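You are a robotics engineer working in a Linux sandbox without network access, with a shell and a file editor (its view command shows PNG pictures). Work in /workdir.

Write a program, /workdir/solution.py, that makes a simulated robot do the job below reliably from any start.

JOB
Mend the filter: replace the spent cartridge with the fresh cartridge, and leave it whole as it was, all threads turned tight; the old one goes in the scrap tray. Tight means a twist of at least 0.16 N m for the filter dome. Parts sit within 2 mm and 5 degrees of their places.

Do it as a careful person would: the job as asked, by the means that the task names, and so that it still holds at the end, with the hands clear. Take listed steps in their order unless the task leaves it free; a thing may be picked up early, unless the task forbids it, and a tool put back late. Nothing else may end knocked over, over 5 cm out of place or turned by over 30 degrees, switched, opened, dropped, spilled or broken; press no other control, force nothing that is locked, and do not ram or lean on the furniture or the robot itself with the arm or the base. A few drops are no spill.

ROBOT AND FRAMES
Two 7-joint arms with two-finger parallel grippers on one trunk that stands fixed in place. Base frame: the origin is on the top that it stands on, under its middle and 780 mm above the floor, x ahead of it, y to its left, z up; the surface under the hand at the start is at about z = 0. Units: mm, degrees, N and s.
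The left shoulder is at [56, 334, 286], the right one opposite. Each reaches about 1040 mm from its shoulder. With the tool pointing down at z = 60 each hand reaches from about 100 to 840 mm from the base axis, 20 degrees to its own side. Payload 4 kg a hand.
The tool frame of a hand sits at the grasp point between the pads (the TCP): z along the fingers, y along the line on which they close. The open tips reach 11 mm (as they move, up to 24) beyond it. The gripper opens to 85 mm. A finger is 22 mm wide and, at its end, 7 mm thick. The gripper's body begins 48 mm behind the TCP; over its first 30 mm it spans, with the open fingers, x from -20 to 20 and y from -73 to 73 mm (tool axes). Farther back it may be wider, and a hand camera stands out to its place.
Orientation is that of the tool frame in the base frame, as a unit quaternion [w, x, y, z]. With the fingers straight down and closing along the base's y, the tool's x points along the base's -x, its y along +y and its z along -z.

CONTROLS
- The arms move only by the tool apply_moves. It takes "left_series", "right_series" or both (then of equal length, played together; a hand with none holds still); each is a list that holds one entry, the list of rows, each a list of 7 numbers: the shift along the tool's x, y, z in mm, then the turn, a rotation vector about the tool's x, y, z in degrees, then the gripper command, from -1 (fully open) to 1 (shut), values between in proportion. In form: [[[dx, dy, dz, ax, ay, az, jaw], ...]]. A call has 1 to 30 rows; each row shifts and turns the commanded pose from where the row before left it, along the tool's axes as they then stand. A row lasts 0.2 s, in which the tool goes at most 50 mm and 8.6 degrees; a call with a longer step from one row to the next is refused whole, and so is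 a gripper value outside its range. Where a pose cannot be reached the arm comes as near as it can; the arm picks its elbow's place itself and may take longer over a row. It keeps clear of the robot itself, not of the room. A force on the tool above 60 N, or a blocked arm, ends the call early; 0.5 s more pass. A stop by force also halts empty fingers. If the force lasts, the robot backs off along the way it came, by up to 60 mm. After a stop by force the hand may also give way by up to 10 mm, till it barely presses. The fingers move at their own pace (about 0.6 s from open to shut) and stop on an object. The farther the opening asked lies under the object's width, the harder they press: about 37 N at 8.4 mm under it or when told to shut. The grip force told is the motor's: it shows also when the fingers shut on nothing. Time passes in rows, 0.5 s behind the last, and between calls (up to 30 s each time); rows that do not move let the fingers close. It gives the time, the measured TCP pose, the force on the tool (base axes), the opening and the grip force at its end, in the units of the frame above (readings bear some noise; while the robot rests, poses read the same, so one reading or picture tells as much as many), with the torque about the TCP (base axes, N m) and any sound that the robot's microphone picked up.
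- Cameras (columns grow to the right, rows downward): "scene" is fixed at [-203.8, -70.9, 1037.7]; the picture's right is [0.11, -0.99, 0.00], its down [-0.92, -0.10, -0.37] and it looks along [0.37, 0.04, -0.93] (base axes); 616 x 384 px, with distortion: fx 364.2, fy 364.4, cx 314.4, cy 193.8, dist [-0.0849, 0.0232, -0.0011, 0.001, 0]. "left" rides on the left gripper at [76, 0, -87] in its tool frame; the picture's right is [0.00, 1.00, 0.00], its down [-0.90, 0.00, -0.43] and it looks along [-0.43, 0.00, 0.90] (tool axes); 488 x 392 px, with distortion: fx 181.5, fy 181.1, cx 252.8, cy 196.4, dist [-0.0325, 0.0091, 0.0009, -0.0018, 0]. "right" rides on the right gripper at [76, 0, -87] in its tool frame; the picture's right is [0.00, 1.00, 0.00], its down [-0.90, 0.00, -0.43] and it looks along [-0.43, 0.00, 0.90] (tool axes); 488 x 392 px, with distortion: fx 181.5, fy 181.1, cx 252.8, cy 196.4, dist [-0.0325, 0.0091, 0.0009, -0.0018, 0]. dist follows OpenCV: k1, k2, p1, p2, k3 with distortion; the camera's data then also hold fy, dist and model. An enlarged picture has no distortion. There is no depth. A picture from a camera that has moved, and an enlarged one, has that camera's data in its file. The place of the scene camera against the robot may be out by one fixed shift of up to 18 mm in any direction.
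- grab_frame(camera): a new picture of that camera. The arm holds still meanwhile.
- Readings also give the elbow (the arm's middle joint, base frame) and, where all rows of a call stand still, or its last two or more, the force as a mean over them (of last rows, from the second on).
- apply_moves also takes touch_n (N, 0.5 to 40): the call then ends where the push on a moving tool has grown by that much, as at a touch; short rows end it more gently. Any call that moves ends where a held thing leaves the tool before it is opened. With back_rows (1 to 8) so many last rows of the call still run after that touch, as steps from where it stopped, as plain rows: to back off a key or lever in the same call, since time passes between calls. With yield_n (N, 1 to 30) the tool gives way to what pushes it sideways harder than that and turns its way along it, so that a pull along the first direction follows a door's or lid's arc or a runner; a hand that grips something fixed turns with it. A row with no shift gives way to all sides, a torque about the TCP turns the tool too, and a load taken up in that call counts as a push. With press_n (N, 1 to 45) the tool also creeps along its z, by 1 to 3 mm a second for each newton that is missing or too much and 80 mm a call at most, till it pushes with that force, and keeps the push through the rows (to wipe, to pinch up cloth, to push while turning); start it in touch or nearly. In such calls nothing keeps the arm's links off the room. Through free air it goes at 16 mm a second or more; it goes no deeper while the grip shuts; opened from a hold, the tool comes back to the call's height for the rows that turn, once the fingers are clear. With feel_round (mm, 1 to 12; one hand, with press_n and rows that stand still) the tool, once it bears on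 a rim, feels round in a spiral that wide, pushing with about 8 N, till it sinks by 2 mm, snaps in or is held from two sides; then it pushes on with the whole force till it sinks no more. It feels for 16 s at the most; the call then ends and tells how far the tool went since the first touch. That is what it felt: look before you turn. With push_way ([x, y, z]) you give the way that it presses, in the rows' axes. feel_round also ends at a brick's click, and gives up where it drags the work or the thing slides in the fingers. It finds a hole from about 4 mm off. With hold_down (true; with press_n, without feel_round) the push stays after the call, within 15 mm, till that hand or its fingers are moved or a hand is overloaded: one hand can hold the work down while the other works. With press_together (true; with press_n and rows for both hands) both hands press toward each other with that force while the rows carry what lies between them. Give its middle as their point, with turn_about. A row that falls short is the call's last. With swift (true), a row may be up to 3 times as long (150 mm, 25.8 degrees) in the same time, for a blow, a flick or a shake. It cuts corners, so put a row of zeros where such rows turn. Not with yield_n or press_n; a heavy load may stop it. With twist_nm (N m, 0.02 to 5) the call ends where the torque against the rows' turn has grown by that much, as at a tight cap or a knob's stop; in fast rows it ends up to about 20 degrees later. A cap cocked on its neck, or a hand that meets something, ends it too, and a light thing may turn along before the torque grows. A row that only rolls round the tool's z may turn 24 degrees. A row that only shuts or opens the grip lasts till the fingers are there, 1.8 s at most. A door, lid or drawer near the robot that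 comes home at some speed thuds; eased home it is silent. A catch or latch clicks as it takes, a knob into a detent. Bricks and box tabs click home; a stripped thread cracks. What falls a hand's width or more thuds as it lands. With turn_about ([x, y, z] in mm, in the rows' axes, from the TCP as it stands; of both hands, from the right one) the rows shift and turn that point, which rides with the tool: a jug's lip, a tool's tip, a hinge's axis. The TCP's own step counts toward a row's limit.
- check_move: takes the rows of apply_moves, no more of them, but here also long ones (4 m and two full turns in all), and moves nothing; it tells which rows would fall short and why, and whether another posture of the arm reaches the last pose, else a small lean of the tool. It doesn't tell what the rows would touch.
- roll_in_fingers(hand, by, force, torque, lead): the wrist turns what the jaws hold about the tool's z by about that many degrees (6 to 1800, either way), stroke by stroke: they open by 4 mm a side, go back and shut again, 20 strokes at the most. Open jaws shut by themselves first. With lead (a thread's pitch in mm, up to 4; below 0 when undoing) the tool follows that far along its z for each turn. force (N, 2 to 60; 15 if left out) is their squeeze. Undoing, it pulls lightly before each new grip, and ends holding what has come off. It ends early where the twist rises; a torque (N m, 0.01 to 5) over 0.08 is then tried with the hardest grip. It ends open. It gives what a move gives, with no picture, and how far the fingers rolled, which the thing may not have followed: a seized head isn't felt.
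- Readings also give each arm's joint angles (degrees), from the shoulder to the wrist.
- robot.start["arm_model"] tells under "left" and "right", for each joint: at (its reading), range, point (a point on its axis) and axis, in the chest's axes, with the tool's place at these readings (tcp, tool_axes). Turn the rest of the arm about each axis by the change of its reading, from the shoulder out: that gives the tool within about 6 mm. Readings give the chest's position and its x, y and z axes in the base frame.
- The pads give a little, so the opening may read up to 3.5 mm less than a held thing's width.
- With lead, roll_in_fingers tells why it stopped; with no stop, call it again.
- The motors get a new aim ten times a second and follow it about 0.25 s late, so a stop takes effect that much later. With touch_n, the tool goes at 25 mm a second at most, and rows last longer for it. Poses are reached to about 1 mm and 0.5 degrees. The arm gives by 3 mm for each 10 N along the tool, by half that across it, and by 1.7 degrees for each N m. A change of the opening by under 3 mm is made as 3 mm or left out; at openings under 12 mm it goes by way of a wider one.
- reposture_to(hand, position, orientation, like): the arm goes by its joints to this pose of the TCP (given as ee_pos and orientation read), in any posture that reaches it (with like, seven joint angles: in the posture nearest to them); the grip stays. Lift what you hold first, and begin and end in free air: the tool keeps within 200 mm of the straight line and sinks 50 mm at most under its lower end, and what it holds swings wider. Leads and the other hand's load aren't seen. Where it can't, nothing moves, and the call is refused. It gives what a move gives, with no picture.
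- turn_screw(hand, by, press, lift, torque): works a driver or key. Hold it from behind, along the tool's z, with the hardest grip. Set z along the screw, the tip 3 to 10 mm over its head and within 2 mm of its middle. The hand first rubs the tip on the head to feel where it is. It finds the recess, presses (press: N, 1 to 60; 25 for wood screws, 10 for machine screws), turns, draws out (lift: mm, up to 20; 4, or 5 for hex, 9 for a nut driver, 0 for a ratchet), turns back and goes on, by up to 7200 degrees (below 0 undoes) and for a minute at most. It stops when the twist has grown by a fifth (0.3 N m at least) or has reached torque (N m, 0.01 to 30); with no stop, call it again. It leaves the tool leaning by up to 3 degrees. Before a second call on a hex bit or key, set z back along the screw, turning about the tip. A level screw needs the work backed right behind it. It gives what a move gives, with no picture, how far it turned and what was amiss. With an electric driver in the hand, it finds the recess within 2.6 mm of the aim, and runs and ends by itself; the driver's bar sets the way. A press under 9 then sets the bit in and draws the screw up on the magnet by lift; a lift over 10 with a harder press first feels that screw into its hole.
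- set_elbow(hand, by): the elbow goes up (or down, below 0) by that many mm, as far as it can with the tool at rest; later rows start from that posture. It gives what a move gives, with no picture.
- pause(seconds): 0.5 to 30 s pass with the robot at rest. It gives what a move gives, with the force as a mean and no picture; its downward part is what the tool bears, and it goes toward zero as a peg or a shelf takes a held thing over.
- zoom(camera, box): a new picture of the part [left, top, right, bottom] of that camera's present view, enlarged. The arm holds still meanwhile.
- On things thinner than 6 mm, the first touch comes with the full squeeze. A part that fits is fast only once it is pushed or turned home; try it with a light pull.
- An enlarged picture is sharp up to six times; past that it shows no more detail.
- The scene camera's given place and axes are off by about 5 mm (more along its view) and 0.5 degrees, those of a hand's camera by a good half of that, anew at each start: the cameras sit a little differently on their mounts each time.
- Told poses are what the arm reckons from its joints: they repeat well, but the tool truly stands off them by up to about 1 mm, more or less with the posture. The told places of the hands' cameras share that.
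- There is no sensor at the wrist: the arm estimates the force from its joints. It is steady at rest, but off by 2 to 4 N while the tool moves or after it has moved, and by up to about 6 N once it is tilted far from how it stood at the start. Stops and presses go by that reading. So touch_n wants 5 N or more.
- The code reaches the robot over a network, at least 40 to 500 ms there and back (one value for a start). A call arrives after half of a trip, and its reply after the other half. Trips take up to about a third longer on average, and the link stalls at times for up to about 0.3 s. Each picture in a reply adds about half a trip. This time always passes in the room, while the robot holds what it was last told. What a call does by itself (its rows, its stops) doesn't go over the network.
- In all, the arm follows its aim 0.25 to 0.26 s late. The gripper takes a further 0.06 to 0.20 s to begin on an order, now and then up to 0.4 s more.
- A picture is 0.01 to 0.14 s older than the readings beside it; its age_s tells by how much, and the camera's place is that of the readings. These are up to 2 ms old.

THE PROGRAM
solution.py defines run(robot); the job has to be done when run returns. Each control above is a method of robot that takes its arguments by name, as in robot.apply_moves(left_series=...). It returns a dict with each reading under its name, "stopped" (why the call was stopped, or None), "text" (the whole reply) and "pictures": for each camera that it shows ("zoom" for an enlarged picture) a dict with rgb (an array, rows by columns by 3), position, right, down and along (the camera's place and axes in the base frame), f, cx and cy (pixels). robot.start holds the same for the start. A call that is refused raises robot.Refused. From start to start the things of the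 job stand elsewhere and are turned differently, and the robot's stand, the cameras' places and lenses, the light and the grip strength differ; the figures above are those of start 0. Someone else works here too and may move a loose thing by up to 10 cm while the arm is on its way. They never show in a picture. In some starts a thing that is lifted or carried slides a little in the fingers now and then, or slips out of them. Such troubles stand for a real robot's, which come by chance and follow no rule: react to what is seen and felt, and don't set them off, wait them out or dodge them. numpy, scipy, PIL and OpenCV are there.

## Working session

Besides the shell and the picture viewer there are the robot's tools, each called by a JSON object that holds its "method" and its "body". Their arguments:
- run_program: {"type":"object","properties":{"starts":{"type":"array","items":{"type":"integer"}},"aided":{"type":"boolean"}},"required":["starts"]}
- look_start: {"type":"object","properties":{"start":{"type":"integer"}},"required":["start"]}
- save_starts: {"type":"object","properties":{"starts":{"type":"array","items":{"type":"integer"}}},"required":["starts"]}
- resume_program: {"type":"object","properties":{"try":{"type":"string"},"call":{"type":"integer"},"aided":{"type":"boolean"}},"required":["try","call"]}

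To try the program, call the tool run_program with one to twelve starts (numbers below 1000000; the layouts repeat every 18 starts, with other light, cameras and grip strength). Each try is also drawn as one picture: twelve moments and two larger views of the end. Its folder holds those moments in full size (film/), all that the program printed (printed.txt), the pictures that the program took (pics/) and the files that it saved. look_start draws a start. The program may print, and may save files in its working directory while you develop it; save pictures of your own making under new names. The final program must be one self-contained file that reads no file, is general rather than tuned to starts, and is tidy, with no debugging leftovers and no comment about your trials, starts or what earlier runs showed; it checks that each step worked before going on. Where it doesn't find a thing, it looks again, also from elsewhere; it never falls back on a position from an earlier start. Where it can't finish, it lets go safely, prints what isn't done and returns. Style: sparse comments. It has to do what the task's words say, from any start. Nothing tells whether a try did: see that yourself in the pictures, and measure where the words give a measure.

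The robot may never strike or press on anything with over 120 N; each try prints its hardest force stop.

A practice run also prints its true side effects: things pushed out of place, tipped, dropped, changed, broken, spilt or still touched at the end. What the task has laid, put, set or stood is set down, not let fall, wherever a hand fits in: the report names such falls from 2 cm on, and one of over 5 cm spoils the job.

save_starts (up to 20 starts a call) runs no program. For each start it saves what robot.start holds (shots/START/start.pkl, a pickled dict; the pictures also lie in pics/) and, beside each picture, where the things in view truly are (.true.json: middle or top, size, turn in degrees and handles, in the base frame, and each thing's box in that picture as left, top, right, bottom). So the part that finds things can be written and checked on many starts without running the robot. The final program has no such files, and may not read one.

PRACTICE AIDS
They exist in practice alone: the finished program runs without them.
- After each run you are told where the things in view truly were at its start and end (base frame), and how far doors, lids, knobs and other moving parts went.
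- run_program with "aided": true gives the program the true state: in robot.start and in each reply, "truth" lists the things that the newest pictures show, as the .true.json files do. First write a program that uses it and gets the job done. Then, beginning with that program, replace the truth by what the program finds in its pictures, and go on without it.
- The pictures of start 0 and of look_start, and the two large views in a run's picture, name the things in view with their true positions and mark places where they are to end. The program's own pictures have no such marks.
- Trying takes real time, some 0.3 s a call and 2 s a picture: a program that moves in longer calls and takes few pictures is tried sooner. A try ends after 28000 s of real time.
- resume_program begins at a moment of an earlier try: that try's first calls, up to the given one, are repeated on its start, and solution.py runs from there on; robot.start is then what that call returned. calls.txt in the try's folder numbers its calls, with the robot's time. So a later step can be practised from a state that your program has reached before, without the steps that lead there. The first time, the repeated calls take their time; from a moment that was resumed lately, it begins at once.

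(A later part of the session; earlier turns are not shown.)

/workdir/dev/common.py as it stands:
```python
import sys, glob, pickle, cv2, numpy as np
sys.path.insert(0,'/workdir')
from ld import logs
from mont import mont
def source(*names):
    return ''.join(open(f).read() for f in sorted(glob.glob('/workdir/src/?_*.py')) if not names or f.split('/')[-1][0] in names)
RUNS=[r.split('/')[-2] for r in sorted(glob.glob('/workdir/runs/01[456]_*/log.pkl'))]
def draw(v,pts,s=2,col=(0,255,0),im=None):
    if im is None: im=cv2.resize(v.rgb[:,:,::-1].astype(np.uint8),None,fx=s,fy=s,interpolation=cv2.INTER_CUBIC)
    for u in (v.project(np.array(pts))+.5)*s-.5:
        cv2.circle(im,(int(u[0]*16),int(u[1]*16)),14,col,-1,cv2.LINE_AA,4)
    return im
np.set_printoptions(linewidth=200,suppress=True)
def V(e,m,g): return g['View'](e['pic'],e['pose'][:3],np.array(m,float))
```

```bash
cd /workdir; cat src/f_job.py
```

```text
# ---- the job ----

LOOKOUTS = [(130, 0, 300, 0), (130, -110, 270, 50), (130, 110, 270, -50), (170, -60, 250, -70), (170, 60, 250, 70),
            (320, 0, 320, 0), (320, -220, 320, 0), (320, 220, 320, 0)]


class Job(Bench):
    def __init__(self, robot):
        super().__init__()
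        self.arms, self.arm = (Arm(robot, 'right'), Arm(robot, 'left')), None
        self.threaded, self.tight = True, False
        self.home = self.closed_top = self.pivot = self.grip_height = None

    # getting about

    def try_travel(self, goal, *onward):
        """Go to the goal if there is a way there, and from there through the onward poses."""
        arm = self.arm
        for route in islice(self.routes(arm, arm.aim, goal, arm.load), 8):
            if arm.reaches(route + list(onward)):
                for pose in route:
                    if np.abs(pose - arm.aim).max() > 1:
                        arm.go(pose, 20 if arm.load else 35)
                return True
        return False

    def travel(self, goal):
        if not self.try_travel(goal):
            raise Trouble(f'the {self.arm.side} hand has no free way')

    def use(self, arm):
        """Bring one arm in over the work, with the other parked out of its way."""
        if arm is not self.arm:
            if self.arm:
                self.travel(plumb(LOOKOUTS[0], *LOOKOUTS[0][2:]))
            other = self.arms[arm is self.arms[0]]
            other.swing((450, 470 * other.sign, 380), (-20, 14, 0, 74, 0, 92, 20))
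            self.arm = None
            arm.swing((150, 0, 380), (70, 5, 0, 88, 0, 87, -74))
            self.arm = arm
        if not arm.calibrated and self.base.known and self.stroke(arm):
            self.calibrate()

    def each_arm(self):
        return sorted(self.arms, key=lambda arm: arm is not self.arm)

    # looking

    def overview(self):
        view = self.arm.look()
        self.counter.add(view, self.arm.finger_row(view))
        return view

    def overviews(self):
        """Views of the counter, from one place after another."""
        for arm in self.each_arm():
            self.use(arm)
            for x, y, z, heading in LOOKOUTS:
                if self.try_travel(plumb((x, y), z, heading)):
                    yield self.overview()

    def calibrate(self):
        """Find how the camera sits on the hand, from views all round the base."""
        arm, base, views = self.arm, self.base, []
        low, high = self.stroke(arm)
        for z, heading in ((290, low), (185, low), (185, (low + high) / 2), (185, high), (290, high)):
            self.travel(plumb(base.centre, z, heading))
            views.append(arm.look(base.at(base.PLATE), 85))
        if not base.fit(views, base.centre, 15, arm.told_mount):
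            raise Trouble('the filter base is not where it was seen')
        arm.mount, arm.calibrated = views[0].mount, True
        self.restack()

    def find_base(self):
        base, self.home = self.base, None
        for view in self.overviews():
            tried = []
            for _, centre, _ in base.guesses(view, view.tcp * [1, 1, 0], 300, 2.5):
                if len(tried) < 3 and all(apart(centre, other) > 30 for other in tried):
                    tried.append(centre)
                    if base.fit([self.arm.look(centre + UP * base.PLATE, 85)], centre, 8):
                        self.restack()
                        self.tray.find(view, base)
                        return
        raise Trouble('the filter base is not to be seen')

    def check_base(self):
        """Measure the base anew, and tell how far it has moved and turned."""
        base = self.base
        centre, yaw = base.centre, base.yaw
        if not base.fit([self.arm.look(base.at(base.PLATE), 80)], centre, 6):
            raise Trouble('the filter base is not where it was seen')
        self.restack()
        return apart(base.centre, centre), base.yaw - yaw

    def restack(self):
        for part, z in zip(self.stack, self.base.SEATS):
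            part.place(self.base.at(self.base.SEAL if part is self.dome and self.threaded else z))

    def find_tray(self):
        if not any(self.tray.find(view, self.base) for view in self.overviews()):
            raise Trouble('the scrap tray is not to be seen')

    def floors(self, point):
        """The heights at which something may rest near a point."""
        if self.tray.holds(point, 0):
            return (self.tray.FLOOR,)
        return (0., self.base.PLATE, self.base.NECK)[:2 + (apart(point, self.base.centre) < 45)]

    def sight(self, part, foot, axis, seated=False, any_way=False):
        """A close look for the part near a place: the margin, and the foot and axis that fit best."""
        middle = foot + axis * part.height / 2
        view = self.arm.look(middle, .45 * part.height + 22)
        above = self.base.NECK + 1 if seated and part is not self.dome else -np.inf
        angles = [angle for angle in (0, *part.tilts) if angle < 180] if any_way else [part.rest_tilt(axis)]
        bearings = bearing(axis) + (np.arange(0, 360, 10.) if any_way else np.arange(-16, 17, 4.))
        fits = [(0., foot, axis)]
        for floor, angle in product((foot[2],) if seated else self.floors(middle), angles):
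            for _, guess, way in part.guesses(view, middle, 9, 1.2, leaning(angle, bearings), lambda _: (floor,))[:1]:
                score, found, way = part.refine(view, guess, way, (10, .5, .3), above)
                way, = leaning(part.rest_tilt(way), [bearing(way)])
                fits.append((score - .1 * (floor == self.base.NECK), np.r_[found[:2], floor + part.lift(way)], way))
        score, foot, axis = max(fits, key=lambda fit: fit[0])
        if part.bore and not seated and (part.tumbled or tilt(axis) > 45):
            foot, axis = part.right_way(view, foot, axis)
        return part.margin(score, axis), foot, axis

    def sits(self, part, seat):
        """Whether the part is seen standing on a seat of the filter."""
        margin, foot, _ = self.sight(part, seat, UP, seated=True)
        if margin > 0 and apart(foot, seat) < 3.5:
            part.place(foot)
            return True
        return False

    def search(self, part):
        """Find a part that is standing or lying somewhere on the counter."""
        lying = [axis for angle in part.tilts if angle < 180 for axis in leaning(angle, np.arange(0, 360, 15.))]
        best = 0., None, None
        for k, view in enumerate(self.overviews()):
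            centre, lowest = np.r_[view.tcp[:2], part.radius], self.arm.finger_row(view)
            for ways in ([UP], lying):
                guesses = part.guesses(view, centre, 300, 2.5, ways, self.floors, lowest)
                for foot, axis in islice(self.distinct(part, view, guesses), 3):
                    margin, foot, axis = self.sight(part, foot, axis, any_way=True)
                    margin -= .1 * sum(apart(foot + axis * part.height / 2, place) < 12 for place in part.missed_at)
                    best = max(best, (margin, foot, axis), key=lambda fit: fit[0])
                if best[0] > .14:
                    return part.place(*best[1:])
            if best[0] > .04 * max(3 - k, 0):
                return part.place(*best[1:])
        raise Trouble(f'the {part.name} is not to be seen')

    def distinct(self, part, view, guesses):
        """The guesses that are worth a closer look, and are neither another part nor an earlier guess."""
        taken = []
        for score, foot, axis in guesses:
            if score < max(.45 * part.match[0], .7 * guesses[0][0] - .2):
                return
            ray = foot + axis * part.height / 2 - view.eye
            behind = view.eye - ray * view.eye[2] / ray[2]
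            if all(apart(behind, other) > 12 for other in taken) and not any(
                    other.known and other.hides(behind[None], view.eye, other.foot, other.axis, 2)[0] for other in self.parts):
                taken.append(behind)
                yield foot, axis

    def look_in_hand(self):
        """Correct the load's place in the fingers, where it has slid."""
        arm, load, part = self.arm, self.arm.load, self.arm.load.part
        foot, axis = load.at(arm.pose)
        view = arm.look(foot + axis * part.height / 2, .3 * part.height + 24)
        above = self.base.NECK + 1 if part is not self.dome and apart(foot, self.base.centre) < 10 else -np.inf
        foot, axis = load.at(arm.pose)
        fits = [part.refine(view, foot + slide * axis, axis, (1.5, 4, 2), above) for slide in (0, -6, 6)]
        score, found, way = max(fits, key=lambda fit: fit[0])
        if score > .6 * part.match[0]:
            shift = found + way * part.hold - foot - axis * part.hold
            across = shift - (shift @ axis) * axis
            way = way if way @ axis < np.cos(np.radians(3)) else axis
            held = foot + axis * part.hold + shift - across * (np.linalg.norm(across) < 2)
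            load.fix(held - way * part.hold, way, arm.pose)

    def over_filter(self):
        """Put a hand that can turn the dome above the filter, and give the headings of its stroke."""
        arm = next((arm for arm in self.each_arm() if self.stroke(arm)), None)
        if arm is None:
            raise Trouble('neither hand has room to turn the dome')
        self.use(arm)
        low, high = self.stroke(arm)
        self.travel(plumb(self.base.centre, 195, np.clip(arm.aim[5], low + 40, high - 40)))
        self.check_base()
        return low, high

    def take_stock(self):
        """See what the filter holds after a mishap, from the top down, since each part hides those below it."""
        self.over_filter()
        self.arm.grip(85)
        while not self.threaded:
            for part in ((self.spent, self.fresh), (self.screen,), (self.dome,), ())[len(self.stack)]:
                if not part.known and self.sits(part, self.base.at(self.base.SEATS[len(self.stack)])):
                    return self.stack.append(part)
            if not self.stack or self.sits(self.stack[-1], self.stack[-1].foot):
                return
            self.stack.pop().known = False

    # carrying

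    def plan(self, part, goal):
        """Choose an arm and a grasp. What can't go straight to its goal is first brought to a better place."""
        angle = part.rest_tilt(part.axis)
        goals = [goal] * (goal == TRAY or goal == SEAT and angle < 40) + [ASIDE] + [CLEAR] * (angle > 0)
        for goal in goals:
            offers = [(arm, self.plans(arm, part, goal)) for arm in self.arms]
            for _, arm, plans in cheapest((plans[0][0] + 8 * (arm is not self.arm), arm, plans) for arm, plans in offers if plans):
                self.use(arm)
                for _, grasp, load, rest in plans[:15]:
                    lifted = self.raised(grasp, load)
                    there = next(self.routes(arm, arm.aim, self.hover(grasp, part), None), None)
                    on = next(self.routes(arm, lifted, self.raised(rest, load), load), None)
                    if there and on and arm.reaches(there + [grasp, lifted] + on + [rest]):
                        return goal, grasp, load
        part.known = part in self.stack
        raise Trouble(f'neither hand could take the {part.name} where it was')

    def approach(self, part, goal):
        """Bring the open hand over the part, as it is seen from there."""
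        for _ in range(3):
            chosen, grasp, load = self.plan(part, goal)
            self.arm.opening = load.width + SLACK
            self.travel(self.hover(grasp, part))
            if part in self.stack:
                self.check_base()
            foot, axis = load.at(grasp)
            margin, found, way = self.sight(part, foot, axis, part in self.stack)
            if margin < 0:
                break
            part.place(found, way)
            if np.linalg.norm(found - foot) < 8:
                grasp[5] += wrap(bearing(way) - bearing(axis)) if part.rest_tilt(way) % 180 else 0
                return chosen, shifted(grasp, found - load.at(grasp)[0]), load
        if part not in self.stack:
            part.lose()
        raise Trouble(f'the {part.name} is not where it was seen')

    def take(self, part, goal):
        goal, grasp, load = self.approach(part, goal)
        arm, seated = self.arm, part in self.stack
        arm.settle(self.hover(grasp, part))
        met = arm.feel(grasp, 10, 5)
        if not met:
            arm.settle(grasp)
        if met or abs(arm.grip(0) - load.width) > 5:
            part.known = seated
            part.fumbled.append(grasp)
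            raise Trouble(f'the fingers missed the {part.name}')
        if seated:
            self.stack.pop()
            self.check_base()
        arm.load, part.known = load, False
        arm.go(shifted(arm.aim, 7 * UP), 3)
        if part is self.dome and seated and self.check_base()[0] > 2:
            arm.go(grasp, 3)
            arm.load, self.threaded = None, True
            self.stack.append(part)
            raise Trouble('the dome still holds on to the base')
        return goal

    def lower(self, site, heading, goal):
        """Set the load down by touch; at a seat, feel round for the way in."""
        arm, load = self.arm, self.arm.load
        nudges = [0 * UP] * 2
        if goal == SEAT:
            nudges += [r * level(heading + a + 20 * r) for r in (1.5, 3) for a in (0., 180., 60., 240., 120., 300.)]
        for nudge in nudges:
            rest = load.resting(site + nudge, heading)
            arm.settle(np.r_[rest[:2], max(arm.aim[2], rest[2] + 22), rest[3:]])
            if arm.aim[2] > rest[2] + 35 and not arm.feel(shifted(rest, 22 * UP), 8, 5):
                arm.settle(arm.aim)
            met = arm.feel(shifted(rest, -10 * UP), 6, 2.5)
            self.look_in_hand()
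            if met and load.bottom(arm.pose) - site[2] < 3 + load.part.height / 30:
                return
            arm.go(shifted(arm.aim, 6 * UP), 6)
        if goal in (ASIDE, CLEAR):
            self.counter.block(site)
        raise Trouble(f'the {load.part.name} did not go down to its place')

    def let_go(self):
        arm, load = self.arm, self.arm.load
        arm.load = None
        arm.grip(min(max(arm.opening, arm['finger_gap'] + SLACK * (arm.opening == 0)), 85))
        if load:
            load.part.place(*load.at(arm.pose))
        with suppress(OutOfReach):
            arm.go(self.hover(arm.aim, load.part) if load else backed(arm.aim, 145), 12)
            if not load:
                arm.go(plumb(arm.aim, max(arm.aim[2], 195), arm.aim[5]), 12)

    def put(self, goal):
        arm, load, part = self.arm, self.arm.load, self.arm.load.part
        arm.go(self.raised(arm.aim, load), 10)
        if goal in (ASIDE, CLEAR):
            self.overview()
        for _, site, rest in self.placings(arm, load, goal)[:20]:
            if self.try_travel(self.raised(rest, load), rest, backed(rest, rest[2] + 90)):
                break
        else:
            raise Trouble(f'there is no place for the {part.name}')
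        if goal == SEAT:
            self.check_base()
            site = self.base.at(site[2])
        if goal == TRAY:
            view = arm.look(site, 70)
            around = site + 32 * level(rest[5] + np.arange(-70, 71, 10.))
            if view.read(red(view), view.project(around)).mean() < .4:
                self.tray.known = False
                raise Trouble('the scrap tray is not where it was seen')
        self.look_in_hand()
        self.lower(site, rest[5], goal)
        self.let_go()
        if goal == SEAT:
            self.check_base()
            if self.sits(part, self.base.at(site[2])):
                return self.stack.append(part)
        else:
            margin, foot, axis = self.sight(part, part.foot, part.axis)
            if margin > 0:
                return part.place(foot, axis)
        part.known = False
        raise Trouble(f'the {part.name} is not standing where it was put')

    # the thread

    def feel_top(self):
        """The height at which the shut fingers touch the top of the dome."""
        arm = self.arm
        above = plumb(self.base.centre, 178, arm.aim[5])
        arm.grip(0)
        arm.go(above)
        for _ in range(3):
            met = arm.feel(shifted(above, -24 * UP), 7, 2)
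            z = arm.pose[2]
            if not met or z < above[2] - 8:
                break
        arm.go(shifted(above, 17 * UP))
        if not met:
            raise Trouble('the dome is not felt on the base')
        return z

    def grip_dome(self, foot, heading):
        """Take a new grip on the dome, whose foot is at the given height."""
        arm, dome = self.arm, self.dome
        pose = plumb(self.pivot, foot + dome.hold + dome.reach, heading)
        if arm.aim[2] > pose[2] + 30:
            arm.grip(dome.width + SLACK)
            self.travel(np.r_[pose[:2], 195, pose[3:]])
            if arm.feel(pose, 10, 5):
                raise Trouble('the fingers missed the dome')
        else:
            arm.play([plumb(self.pivot, self.grip_height, arm.aim[5])])
            arm.grip(dome.width + 11)
            arm.go(pose)
        arm.settle(pose)
        self.grip_height = pose[2]
        if abs(arm.grip(0) - dome.width) > 5:
            raise Trouble('the fingers missed the dome')

    def twist(self, by, push, **options):
        """Turn the dome while pressing it down by push (mm), so that the loose base stays put.

        Gives how far the hand turned, how far the base did, and whether the twist ended the turn.
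        """
        arm, start, lead = self.arm, self.arm.aim[5], self.base.PITCH / 360
        slack = -np.sign(by) if options else 0
        arm.play([plumb(self.pivot, self.grip_height - push, start + slack)] * 2)
        goal = plumb(self.pivot, self.grip_height - push + by * lead, start + by)
        stopped = arm.play(arm.line(goal, 5, 4 if push > 2 else 8), **options)
        if stopped and not options:
            raise Trouble(stopped)
        self.grip_height += (arm.aim[5] - start) * lead
        return arm.aim[5] - start, self.check_base()[1], stopped

    def realign(self):
        """If the base has turned along, take the weight off it and bring it back by the tight dome."""
        for _ in range(3):
            centre, yaw = self.home
            if abs(yaw - self.base.yaw) < 3.5 and apart(centre, self.base.centre) < 2:
                return
            self.pivot = self.pivot + centre - self.base.centre
            self.twist(yaw - self.base.yaw, -2.5)

    def unscrew(self):
        low, high = self.over_filter()
        arm, base = self.arm, self.base
        self.home, self.pivot, self.tight = self.home or (base.centre, base.yaw), base.centre, False
        self.closed_top = self.closed_top or self.feel_top()
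        rise, turned, push = base.SEATS[2] - base.SEAL, 0., 4.
        self.grip_dome(base.SEAL, low)
        while turned < 360 * rise / base.PITCH + 175:
            if arm.aim[5] > high - 5:
                self.grip_dome(base.SEAL + min(turned * base.PITCH / 360, rise), low)
            went, followed, _ = self.twist(min(10 + 2 * turned, 90, high - arm.aim[5]), push)
            if followed > 3:
                self.realign()
                push += 3
                if push > 10:
                    raise Trouble('the dome will not come loose')
            else:
                turned += went
                push = 1.5 if turned > 90 else push
        self.threaded = False
        self.restack()
        self.let_go()

    def screw_on(self):
        """The dome is tight when the base, pressed onto the counter, begins to turn with it."""
        low, high = self.over_filter()
        arm, base = self.arm, self.base
        self.home, self.pivot, self.threaded = self.home or (base.centre, base.yaw), base.centre, True
        turned, probes = 0., 0
        self.grip_dome(base.SEATS[2], high)
        while turned < 1440:
            if arm.aim[5] < low + 5:
                self.grip_dome(max(base.SEATS[2] - turned * base.PITCH / 360, base.SEAL), high)
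            if probes:
                went, followed, _ = self.twist(-3.5, 4.5)
                probes -= 1
                if followed < -1.1:
                    break
            else:
                went, followed, stopped = self.twist(max(-30, low - arm.aim[5]), 4, twist_nm=.2)
                probes = 6 if stopped or followed < -1.1 else 0
            turned -= min(went, -1)
        self.realign()
        self.let_go()
        self.tight = turned < 1440 and self.feel_top() < self.closed_top + 2.5
        if not self.tight:
            self.unscrew()
            self.put(self.take(self.dome, ASIDE))
            raise Trouble('the dome did not run down its thread')

    # the order of work

    def step(self):
        """Do what comes next. True once all is done and seen to be so."""
        order = [self.fresh, self.screen, self.dome]
        lost = [part for part in self.parts if not part.known]
        if not self.base.known:
            self.find_base()
            self.take_stock()
        elif not self.tray.known:
            self.find_tray()
        elif lost:
            self.search(lost[0])
        elif self.stack != order[:len(self.stack)]:
            top = self.stack[-1]
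            if self.threaded:
                self.unscrew()
            self.put(self.take(top, TRAY if top is self.spent else ASIDE))
        elif not self.in_tray(self.spent):
            self.put(self.take(self.spent, TRAY))
        elif self.stack != order:
            self.put(self.take(order[len(self.stack)], SEAT))
        elif not self.tight:
            self.screw_on()
        else:
            self.find_tray()
            margin, foot, axis = self.sight(self.spent, self.spent.foot, self.spent.axis)
            self.spent.foot, self.spent.axis, self.spent.known = foot, axis, margin > -.1
            return self.in_tray(self.spent)
        return False

    def recover(self):
        if self.arm and self.arm.load:
            self.put(ASIDE)
        elif self.arm:
            self.let_go()
        if self.base.known:
            self.take_stock()

    def give_up(self):
        try:
            if self.arm and self.arm.load:
                self.arm.feel(shifted(self.arm.aim, -UP * (self.arm.load.bottom(self.arm.aim) + 10)), 6, 2.5)
            if self.arm:
                self.let_go()
        except Trouble as trouble:
            print(trouble)
        left = [(self.in_tray(self.spent), 'the spent cartridge is not in the tray'),
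                (self.fresh in self.stack, 'the fresh cartridge is not in the filter'),
                (self.fresh in self.stack and self.screen in self.stack, 'the brass screen is not on the fresh cartridge'),
                (self.tight, 'the dome is not screwed back on')]
        print('Not done:', '; '.join(text for done, text in left if not done) or 'the last check')


def run(robot):
    job, troubles, pending = Job(robot), [], False
    for _ in range(60):
        try:
            if pending:
                job.recover()
                pending = False
            if job.step():
                print('Done: the fresh cartridge is in, the dome is tight, and the spent cartridge is in the tray.')
                return
        except Trouble as trouble:
            print(f'Setback: {trouble}')
            troubles, pending = troubles + [str(trouble)], True
            if len(troubles) > 15 or troubles.count(str(trouble)) > 4:
                break
    job.give_up()
```

```bash
cd /workdir; ls runs | tail -20; cat dev/lg.sh; cat dev/t24.py; cat dev/scen.py; cat dev/drop.py; cat dev/hooks.py
```

```text
026_start13
026_start14
026_start16
026_start17
026_start5
026_start6
026_start7
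027_start0
027_start1
027_start12
027_start14
027_start17
027_start3
027_start4
027_start7
028_start13
028_start16
028_start5
028_start6
028_start7
#!/bin/sh
# lg.sh rundir from to
grep -v "check_base\|try_travel\|> let_go\|> recover\|> take_stock\|> plan" runs/$1/log.txt | sed -E 's/\.0([],])/\1/g; s/ +/ /g; s/ foot_z.*//' | cut -c1-190 | sed -n "${2:-1},${3:-60}p"
import os; os.environ['OMP_NUM_THREADS']='1'; os.environ['OPENBLAS_NUM_THREADS']='1'
from t14 import *
import copy, multiprocessing as mp
cv2.setNumThreads(1)
J=job('026_start5',int(sys.argv[3]) if len(sys.argv)>3 else 5)
def chain(case):
    name,x,y,ang,b=case
    j=copy.deepcopy(J); j.fresh.known=False
    j.spent.place(np.array([83,183,4.]))
    j.stack={'dome':[j.fresh,j.screen],'screen':[j.fresh],'fresh':[],'spent':[]}[name]; j.restack()
    if name!='dome': j.dome.place(np.array([177,95,0.]) if apart((x,y),(177,95))>85 else np.array([187,-95,0.]))
    if name in('fresh','spent'): j.screen.place(np.array([197,-25,0.]) if apart((x,y),(197,-25))>70 else np.array([57,90,0.]))
    part=getattr(j,name); axis=leaning(ang,[b])[0]
    part.place(np.array([x,y,part.lift(axis)])-axis*[1,1,0]*part.height/2,axis)
    pts=np.array([np.r_[part.foot+h*axis,0,0,0] for h in np.linspace(part.radius*.5,part.height-part.radius*.5,4)])
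    if clearances(pts,np.array([[0,0,0,part.radius]]),j.posts(part)[np.arange(len(j.posts(part)))!=len(j.posts(part))-len(FIXTURES)])[0].min()<-3 or J.counter.room(pts).min()<part.radius-8: return None
    s=''; G0=TRAY if name=='spent' else SEAT
    for _ in range(4):
        a=part.rest_tilt(part.axis); done=None
        for goal in [G0]*(G0==TRAY or a<40)+[ASIDE]+[CLEAR]*(a>0):
            o=cheapest((ps[0][0],arm,ps) for arm in j.arms for ps in [j.plans(arm,part,goal)] if ps)
            for c,arm,ps in o:
                for _,g,load,rest in ps[:15]:
                    if next(j.routes(arm,plumb((117,-5),290,0),j.hover(g,part),None),None) and next(j.routes(arm,j.raised(g,load),j.raised(rest,load),load),None):
                        done=c,arm,g,load,rest; break
                if done: break
            if done: break
        if not done: return case,False,s+' NONE'
        c,arm,g,load,rest=done
        s+=f' {goal}:{arm.side[0]}{c:.0f} {g[4]:.0f}>{rest[4]:.0f}'+(f'({rest[0]:.0f},{rest[1]:.0f})' if goal in(ASIDE,CLEAR) else '')
        if goal==G0: return case,True,s
        f,ax=load.at(rest); ang=part.rest_tilt(ax) if tilt(ax)>60 or goal==CLEAR else 0; ax=leaning(ang,[bearing(ax)])[0]
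        part.place(np.r_[f[:2],part.lift(ax)],ax)
    return case,False,s+' LOOP'
if __name__=='__main__':
    rng=np.random.default_rng(0); name,ang=sys.argv[1],int(sys.argv[2])
    cases=[(name,int(rng.uniform(0,250) if ang else rng.uniform(-40,290)),int(rng.uniform(-280,190) if ang else rng.uniform(-330,250)),ang,int(rng.uniform(0,360))) for _ in range(int(os.environ.get('N',60)))]
    with mp.Pool(os.cpu_count()) as p: res=[r for r in p.map(chain,cases,1) if r]
    print(name,ang,sum(r[1] for r in res),'of',len(res))
    for r in res:
        if not r[1] or os.environ.get('ALL'): print(r[0][1:],r[2])

SCEN={0:[('fresh',1,0,0)],1:[('brass',1,0,0)],3:[('spent',1,0,0)],4:[('dome',1,0,0)],5:[('dome',2,0,-20)],6:[('spent',1,.35,20)],7:[('brass',2,0,0)],12:[('brass',1,.3,0)],13:[('fresh',1,.5,-25)],14:[('brass',2,0,25)],16:[('dome',1,.7,10)],17:[('fresh',1,0,30)]}

# ---- deliberate drops, by layout ----
_FR=[(44,-76),(192,-173),(0,-254),(30,-85),(167,-206),(176,-174),(181,148),(168,-108),(120,-260),(28,-241),(5,-205),(23,-240),(177,-117),(172,-173),(197,-129),(-4,-247),(167,-115),(187,-33)]
_SC=SCEN
_state={'n':{}}
_tt=Job.try_travel
def _tt2(self,goal,*on):
    arm=self.arm
    if 'layout' not in _state and self.fresh.known:
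        c=T['fresh cartridge']['centre']; _state['layout']=int(np.argmin([apart(c,f) for f in _FR]))
    if arm.load:
        name=arm.load.part.name.split()[0]; n=_state['n'][name]=_state['n'].get(name,0)+1
        for sname,sn,frac,lean in _SC.get(_state['layout'],()):
            if (sname,sn)==(name,n):
                route=next(self.routes(arm,arm.aim,goal,arm.load)); arm.go(route[0])
                end=route[0]+(route[-2]-route[0])*frac+np.r_[0,0,0,0,lean,0] if frac else route[0]+np.r_[0,0,0,0,lean,0]
                poses=arm.line(end,20); load=arm.load; arm.load=None
                if frac and frac<1:
                    arm.play(poses[:-1]) if len(poses)>1 else None
                    arm.opening=min(load.width+30,85); arm.play(arm.line(end+np.r_[unit(end[:3]-route[0][:3])*45,0,0,0],15))
                else:
                    arm.play(poses); arm.grip(min(load.width+30,85))
                arm.opening=85
                load.part.foot=load.at(arm.aim)[0]; note('DROPPED',name,_f(load.part.foot))
                raise Trouble(f'the {load.part.name} slipped out of the fingers (on purpose)')
    return _tt(self,goal,*on)
Job.try_travel=_tt2


# ======== development hooks ========
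import pickle, traceback, time as _time
_OUT=open('log.txt','w'); LOG=[]; T={}; _J=[None]; _depth=[0]
np.set_printoptions(suppress=True,linewidth=200)
def _now():
    j=_J[0]; return max(a.reply.get('time_s',0) for a in j.arms) if j else 0
def note(*a): _OUT.write(f'{_now():5.0f} '+'  '*_depth[0]+' '.join(str(x) for x in a)+'\n'); _OUT.flush()
def _f(x):
    if isinstance(x,Part): return x.name.split()[0]
    if isinstance(x,Arm): return x.side
    if isinstance(x,Load): return f'load(slant {x.slant:.0f} foot {np.round(x.foot,1)})'
    if isinstance(x,(View,)): return 'view'
    if isinstance(x,np.ndarray): return str(np.round(x,2 if np.abs(x).max(initial=0)<=1 else 1).tolist())
    if isinstance(x,(float,np.floating)): return f'{x:.2f}'
    if isinstance(x,(tuple,list)): return '('+', '.join(_f(v) for v in x[:6])+')'
    return str(x)[:60]
def _wrap(cls,name,enter=False,extra=None):
    fn=getattr(cls,name)
    def w(self,*a,**k):
        if enter: note('>',name,*map(_f,a))
        _depth[0]+=1
        try: r=fn(self,*a,**k)
        finally: _depth[0]-=1
        if not enter or r is not None: note('<' if enter else '-',name,*([] if enter else map(_f,a)),'=',_f(r),extra(self,*a) if extra else '')
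        return r
    setattr(cls,name,w)
_NAME={'dome':'filter dome','brass screen':'brass screen','spent cartridge':'spent cartridge','fresh cartridge':'fresh cartridge'}
def _true(part):
    t=T.get(_NAME[part.name]); return f"TRUE mid {t['centre']} tilt {t.get('tilt')} foot_z {t['centre'][2]-part.height/2}" if t else ''
for n in ('use','calibrate','find_base','find_tray','search','take_stock','take','put','lower','unscrew','screw_on','recover','realign','let_go','plan','feel_top'):
    if n!='use': _wrap(Job,n,True)
_wrap(Job,'sight',extra=lambda s,p,*a:_true(p))
_wrap(Job,'check_base',extra=lambda s:f"{s.base.score:.2f} {_f(s.base.centre)} {s.base.yaw:.1f} "+(f"TRUE yaw {T['filter base']['yaw']}" if 'filter base' in T else ''))
_wrap(Job,'look_in_hand',extra=lambda s:f'{_f(s.arm.load)} foot {_f(s.arm.load.at(s.arm.pose)[0])} '+_true(s.arm.load.part))
_wrap(Job,'twist',extra=lambda s,*a:f"z {s.arm.pose[2]:.1f} h {s.arm.pose[5]:.0f} F {s.arm['contact_force'][2]} T {s.arm['wrist_torque'][2]}")
_wrap(Job,'try_travel',extra=lambda s,*a:f"j {s.arm['joint angles'].astype(int).tolist()}")
_wrap(Job,'stroke') if False else None
_wrap(Arm,'swing',extra=lambda s,*a:f"j {s['joint angles'].astype(int).tolist()} {_f(s.pose)}")
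_wrap(Arm,'feel',extra=lambda s,*a:f"{_f(s.pose)} F {s['contact_force'].tolist()}")
_wrap(Base,'fit',extra=lambda s,v,*a:f'{getattr(s,"score",0):.2f} mount {_f(v[0].mount)}') if False else None
_ask=Arm.ask
def _ask2(self,control,**k):
    r=_ask(self,control,**k)
    for t in r.get('truth',[]) or []: T[t['name']]=t
    if control=='check_move' and 'fall short' in r['text']: note('check_move:',r['text'][:200].replace('\n',' '))
    if 'out of reach' in r.get('text',''): note('OUT OF REACH',[l for l in r['text'].split('\n') if 'out of reach' in l])
    if r.get('sound') or 'heard' in r.get('text',''): note('heard',[l for l in r['text'].split('\n') if 'heard' in l])
    if r.get('stopped') and not ('touch_n' in k or 'twist_nm' in k): note('stopped:',r['stopped'][:150])
    return r
Arm.ask=_ask2
_look=Arm.look
def _look2(self,*a,**k):
    v=_look(self,*a,**k); p=dict(v.picture); p['rgb']=cv2.imencode('.png',np.asarray(p['rgb'],np.uint8))[1]
    LOG.append(dict(tag='/'.join(f.name for f in traceback.extract_stack()[:-1] if hasattr(Job,f.name)),side=self.side,pic=p,pose=self.pose,mount=self.mount,truth=dict(T),time=_now(),args=a,
                    load=self.load and (self.load.part.name,*self.load.at(self.pose))))
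    return v
Arm.look=_look2
_cal=Job.calibrate
def _cal2(self):
    _cal(self); note('mount',self.arm.side,_f(self.arm.mount-self.arm.told_mount),f'{self.base.score:.2f}',_f(self.base.centre),f'{self.base.yaw:.1f}')
Job.calibrate=_cal2
_init=Job.__init__
def _init2(self,robot): _init(self,robot); _J[0]=self
Job.__init__=_init2
_print=print
def print(*a): note('PRINT',*a); _print(f'{_now():.0f}',*[str(x)[:110] for x in a])
_run=run
def epilogue(job): pass
def run(robot):
    try:
        _run(robot); epilogue(_J[0])
    except Exception: note(traceback.format_exc()); _print(traceback.format_exc()[-900:])
    pickle.dump(LOG,open('log.pkl','wb'))
```

```bash
cd /workdir; cat dev/t14.py; grep -n "CLEAR\|clear\|PRINT" runs/028_start13/log.txt | cut -c1-200 | head -30
```

```text
from common import *
import time
exec(source()); G=globals()
class R: start=pickle.load(open('/workdir/shots/0/start.pkl','rb'))
FR=[(44,-76),(192,-173),(0,-254),(30,-85),(167,-206),(176,-174),(181,148),(168,-108),(120,-260),(28,-241),(5,-205),(23,-240),(177,-117),(172,-173),(197,-129),(-4,-247),(167,-115),(187,-33)]
def job(run='024_start9',n=2):
    j=Job(R); j.base.centre=np.array([117.,-5,0]); j.base.yaw=90; j.base.known=True; j.restack()
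    L=[e for e in logs(run) if e['tag'].endswith('overview') and abs(e['pose'][4])<5 and e['pose'][0]<400]
    seen=set()
    for k,e in enumerate(L):
        key=tuple((e['pose'][[0,1,5]]/60).round())
        if k>1 and key in seen or len(seen)>=n: continue
        seen.add(key); v=V(e,e['mount'],G); j.counter.add(v,v.project(v.tcp-25*UP)[1]-5)
        if k==0: j.tray.find(v,j.base)
        if n==1 and k==1: break
    j.threaded=False; j.restack(); return j
if __name__=='__main__':
  import copy
  j0=job(sys.argv[1] if len(sys.argv)>1 else '024_start9',1)
  for k,F in enumerate(FR):
    j=copy.deepcopy(j0)
    j.fresh.place(np.array([*F,0.])); r,l=j.arms; t0=time.time()
    s=f'{k} {F}'
    for part,goal in ((j.dome,ASIDE),(j.screen,ASIDE),(j.spent,TRAY),(j.fresh,SEAT),(j.screen,SEAT),(j.dome,SEAT)):
        o=cheapest((ps[0][0]+8*(a is l),a,ps[0][1:]) for a in (r,l) for ps in [j.plans(a,part,goal)] if ps)
        if not o: s+=' NONE'; break
        c,arm,p=o[0]
        if arm is l: r,l=l,r
        g,load,rest=p
        if part in j.stack: j.stack.pop()
        way=next(j.routes(arm,j.raised(g,load),j.raised(rest,load),load),None)
        if goal==ASIDE: s+=f' {part.name[:2]}{rest[:2].round().astype(int)}'
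        if part is j.fresh: s+=f' | {[(a.side[0],int(c)) for c,a,_ in o]} {g[4]:.0f}/{g[5]:.0f}>{rest[4]:.0f}/{rest[5]:.0f}'+(f' z{way[0][2]:.0f}'+'d'*(len(way)-3) if way else ' NOWAY')
        if part is j.fresh:
            w=next(j.routes(arm,plumb((117,-5),290,0),j.hover(g,part),None),None); s+=f' {[int(p[2]) for p in w] if w else None}'
        part.place(*load.at(rest))
        if goal==SEAT: j.stack.append(part)
    print(s,f'{time.time()-t0:.1f}s')
121:  413 PRINT Setback: the fresh cartridge is not where it was seen
141:  462 PRINT Setback: the fresh cartridge slipped out of the fingers (on purpose)
158:  495   < plan = (clear, [153.0, -138.5, 28.0, 0.0, -15.0, -137.7], load(slant 105 foot [-45.4   0.    0.3])) 
162:  523 < take = clear 
163:  523 > put clear
166:  530   > lower [186.8, -174.2, 0.0] -85.57 clear
174:  546   < plan = (clear, [188.6, -195.1, 28.0, 0.0, 15.0, -85.1], load(slant 75 foot [-45.4  -0.   24.6])) 
178:  577 < take = clear 
179:  577 > put clear
182:  583   > lower [186.8, -154.2, 0.0] -85.01 clear
190:  607   < plan = (clear, [189.0, -174.4, 28.0, 0.0, 15.0, -84.8], load(slant 75 foot [-45.4   0.   24.6])) 
194:  628 < take = clear 
195:  628 > put clear
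198:  633   > lower [186.8, -154.2, 0.0] -85.01 clear
206:  650   < plan = (clear, [189.0, -175.0, 28.0, 0.0, 15.0, -84.7], load(slant 75 foot [-45.4   0.   24.6])) 
210:  676 < take = clear 
211:  676 > put clear
214:  681   > lower [186.8, -154.2, 0.0] -85.01 clear
222:  701   < plan = (clear, [188.8, -174.3, 28.0, 0.0, 15.0, -84.8], load(slant 75 foot [-45.4   0.   24.6])) 
226:  724 < take = clear 
227:  724 > put clear
230:  729   > lower [186.8, -154.2, 0.0] -85.01 clear
238:  748   < plan = (clear, [188.5, -174.6, 28.0, 0.0, 15.0, -85.7], load(slant 75 foot [-45.4   0.   24.6])) 
242:  775 < take = clear 
243:  775 > put clear
246:  781   > lower [186.8, -154.2, 0.0] -85.01 clear
254:  802   < plan = (clear, [189.3, -174.5, 28.0, 0.0, 15.0, -84.9], load(slant 75 foot [-45.4   0.   24.6])) 
258:  824 < take = clear 
259:  824 > put clear
262:  829   > lower [186.8, -154.2, 0.0] -85.01 clear
```

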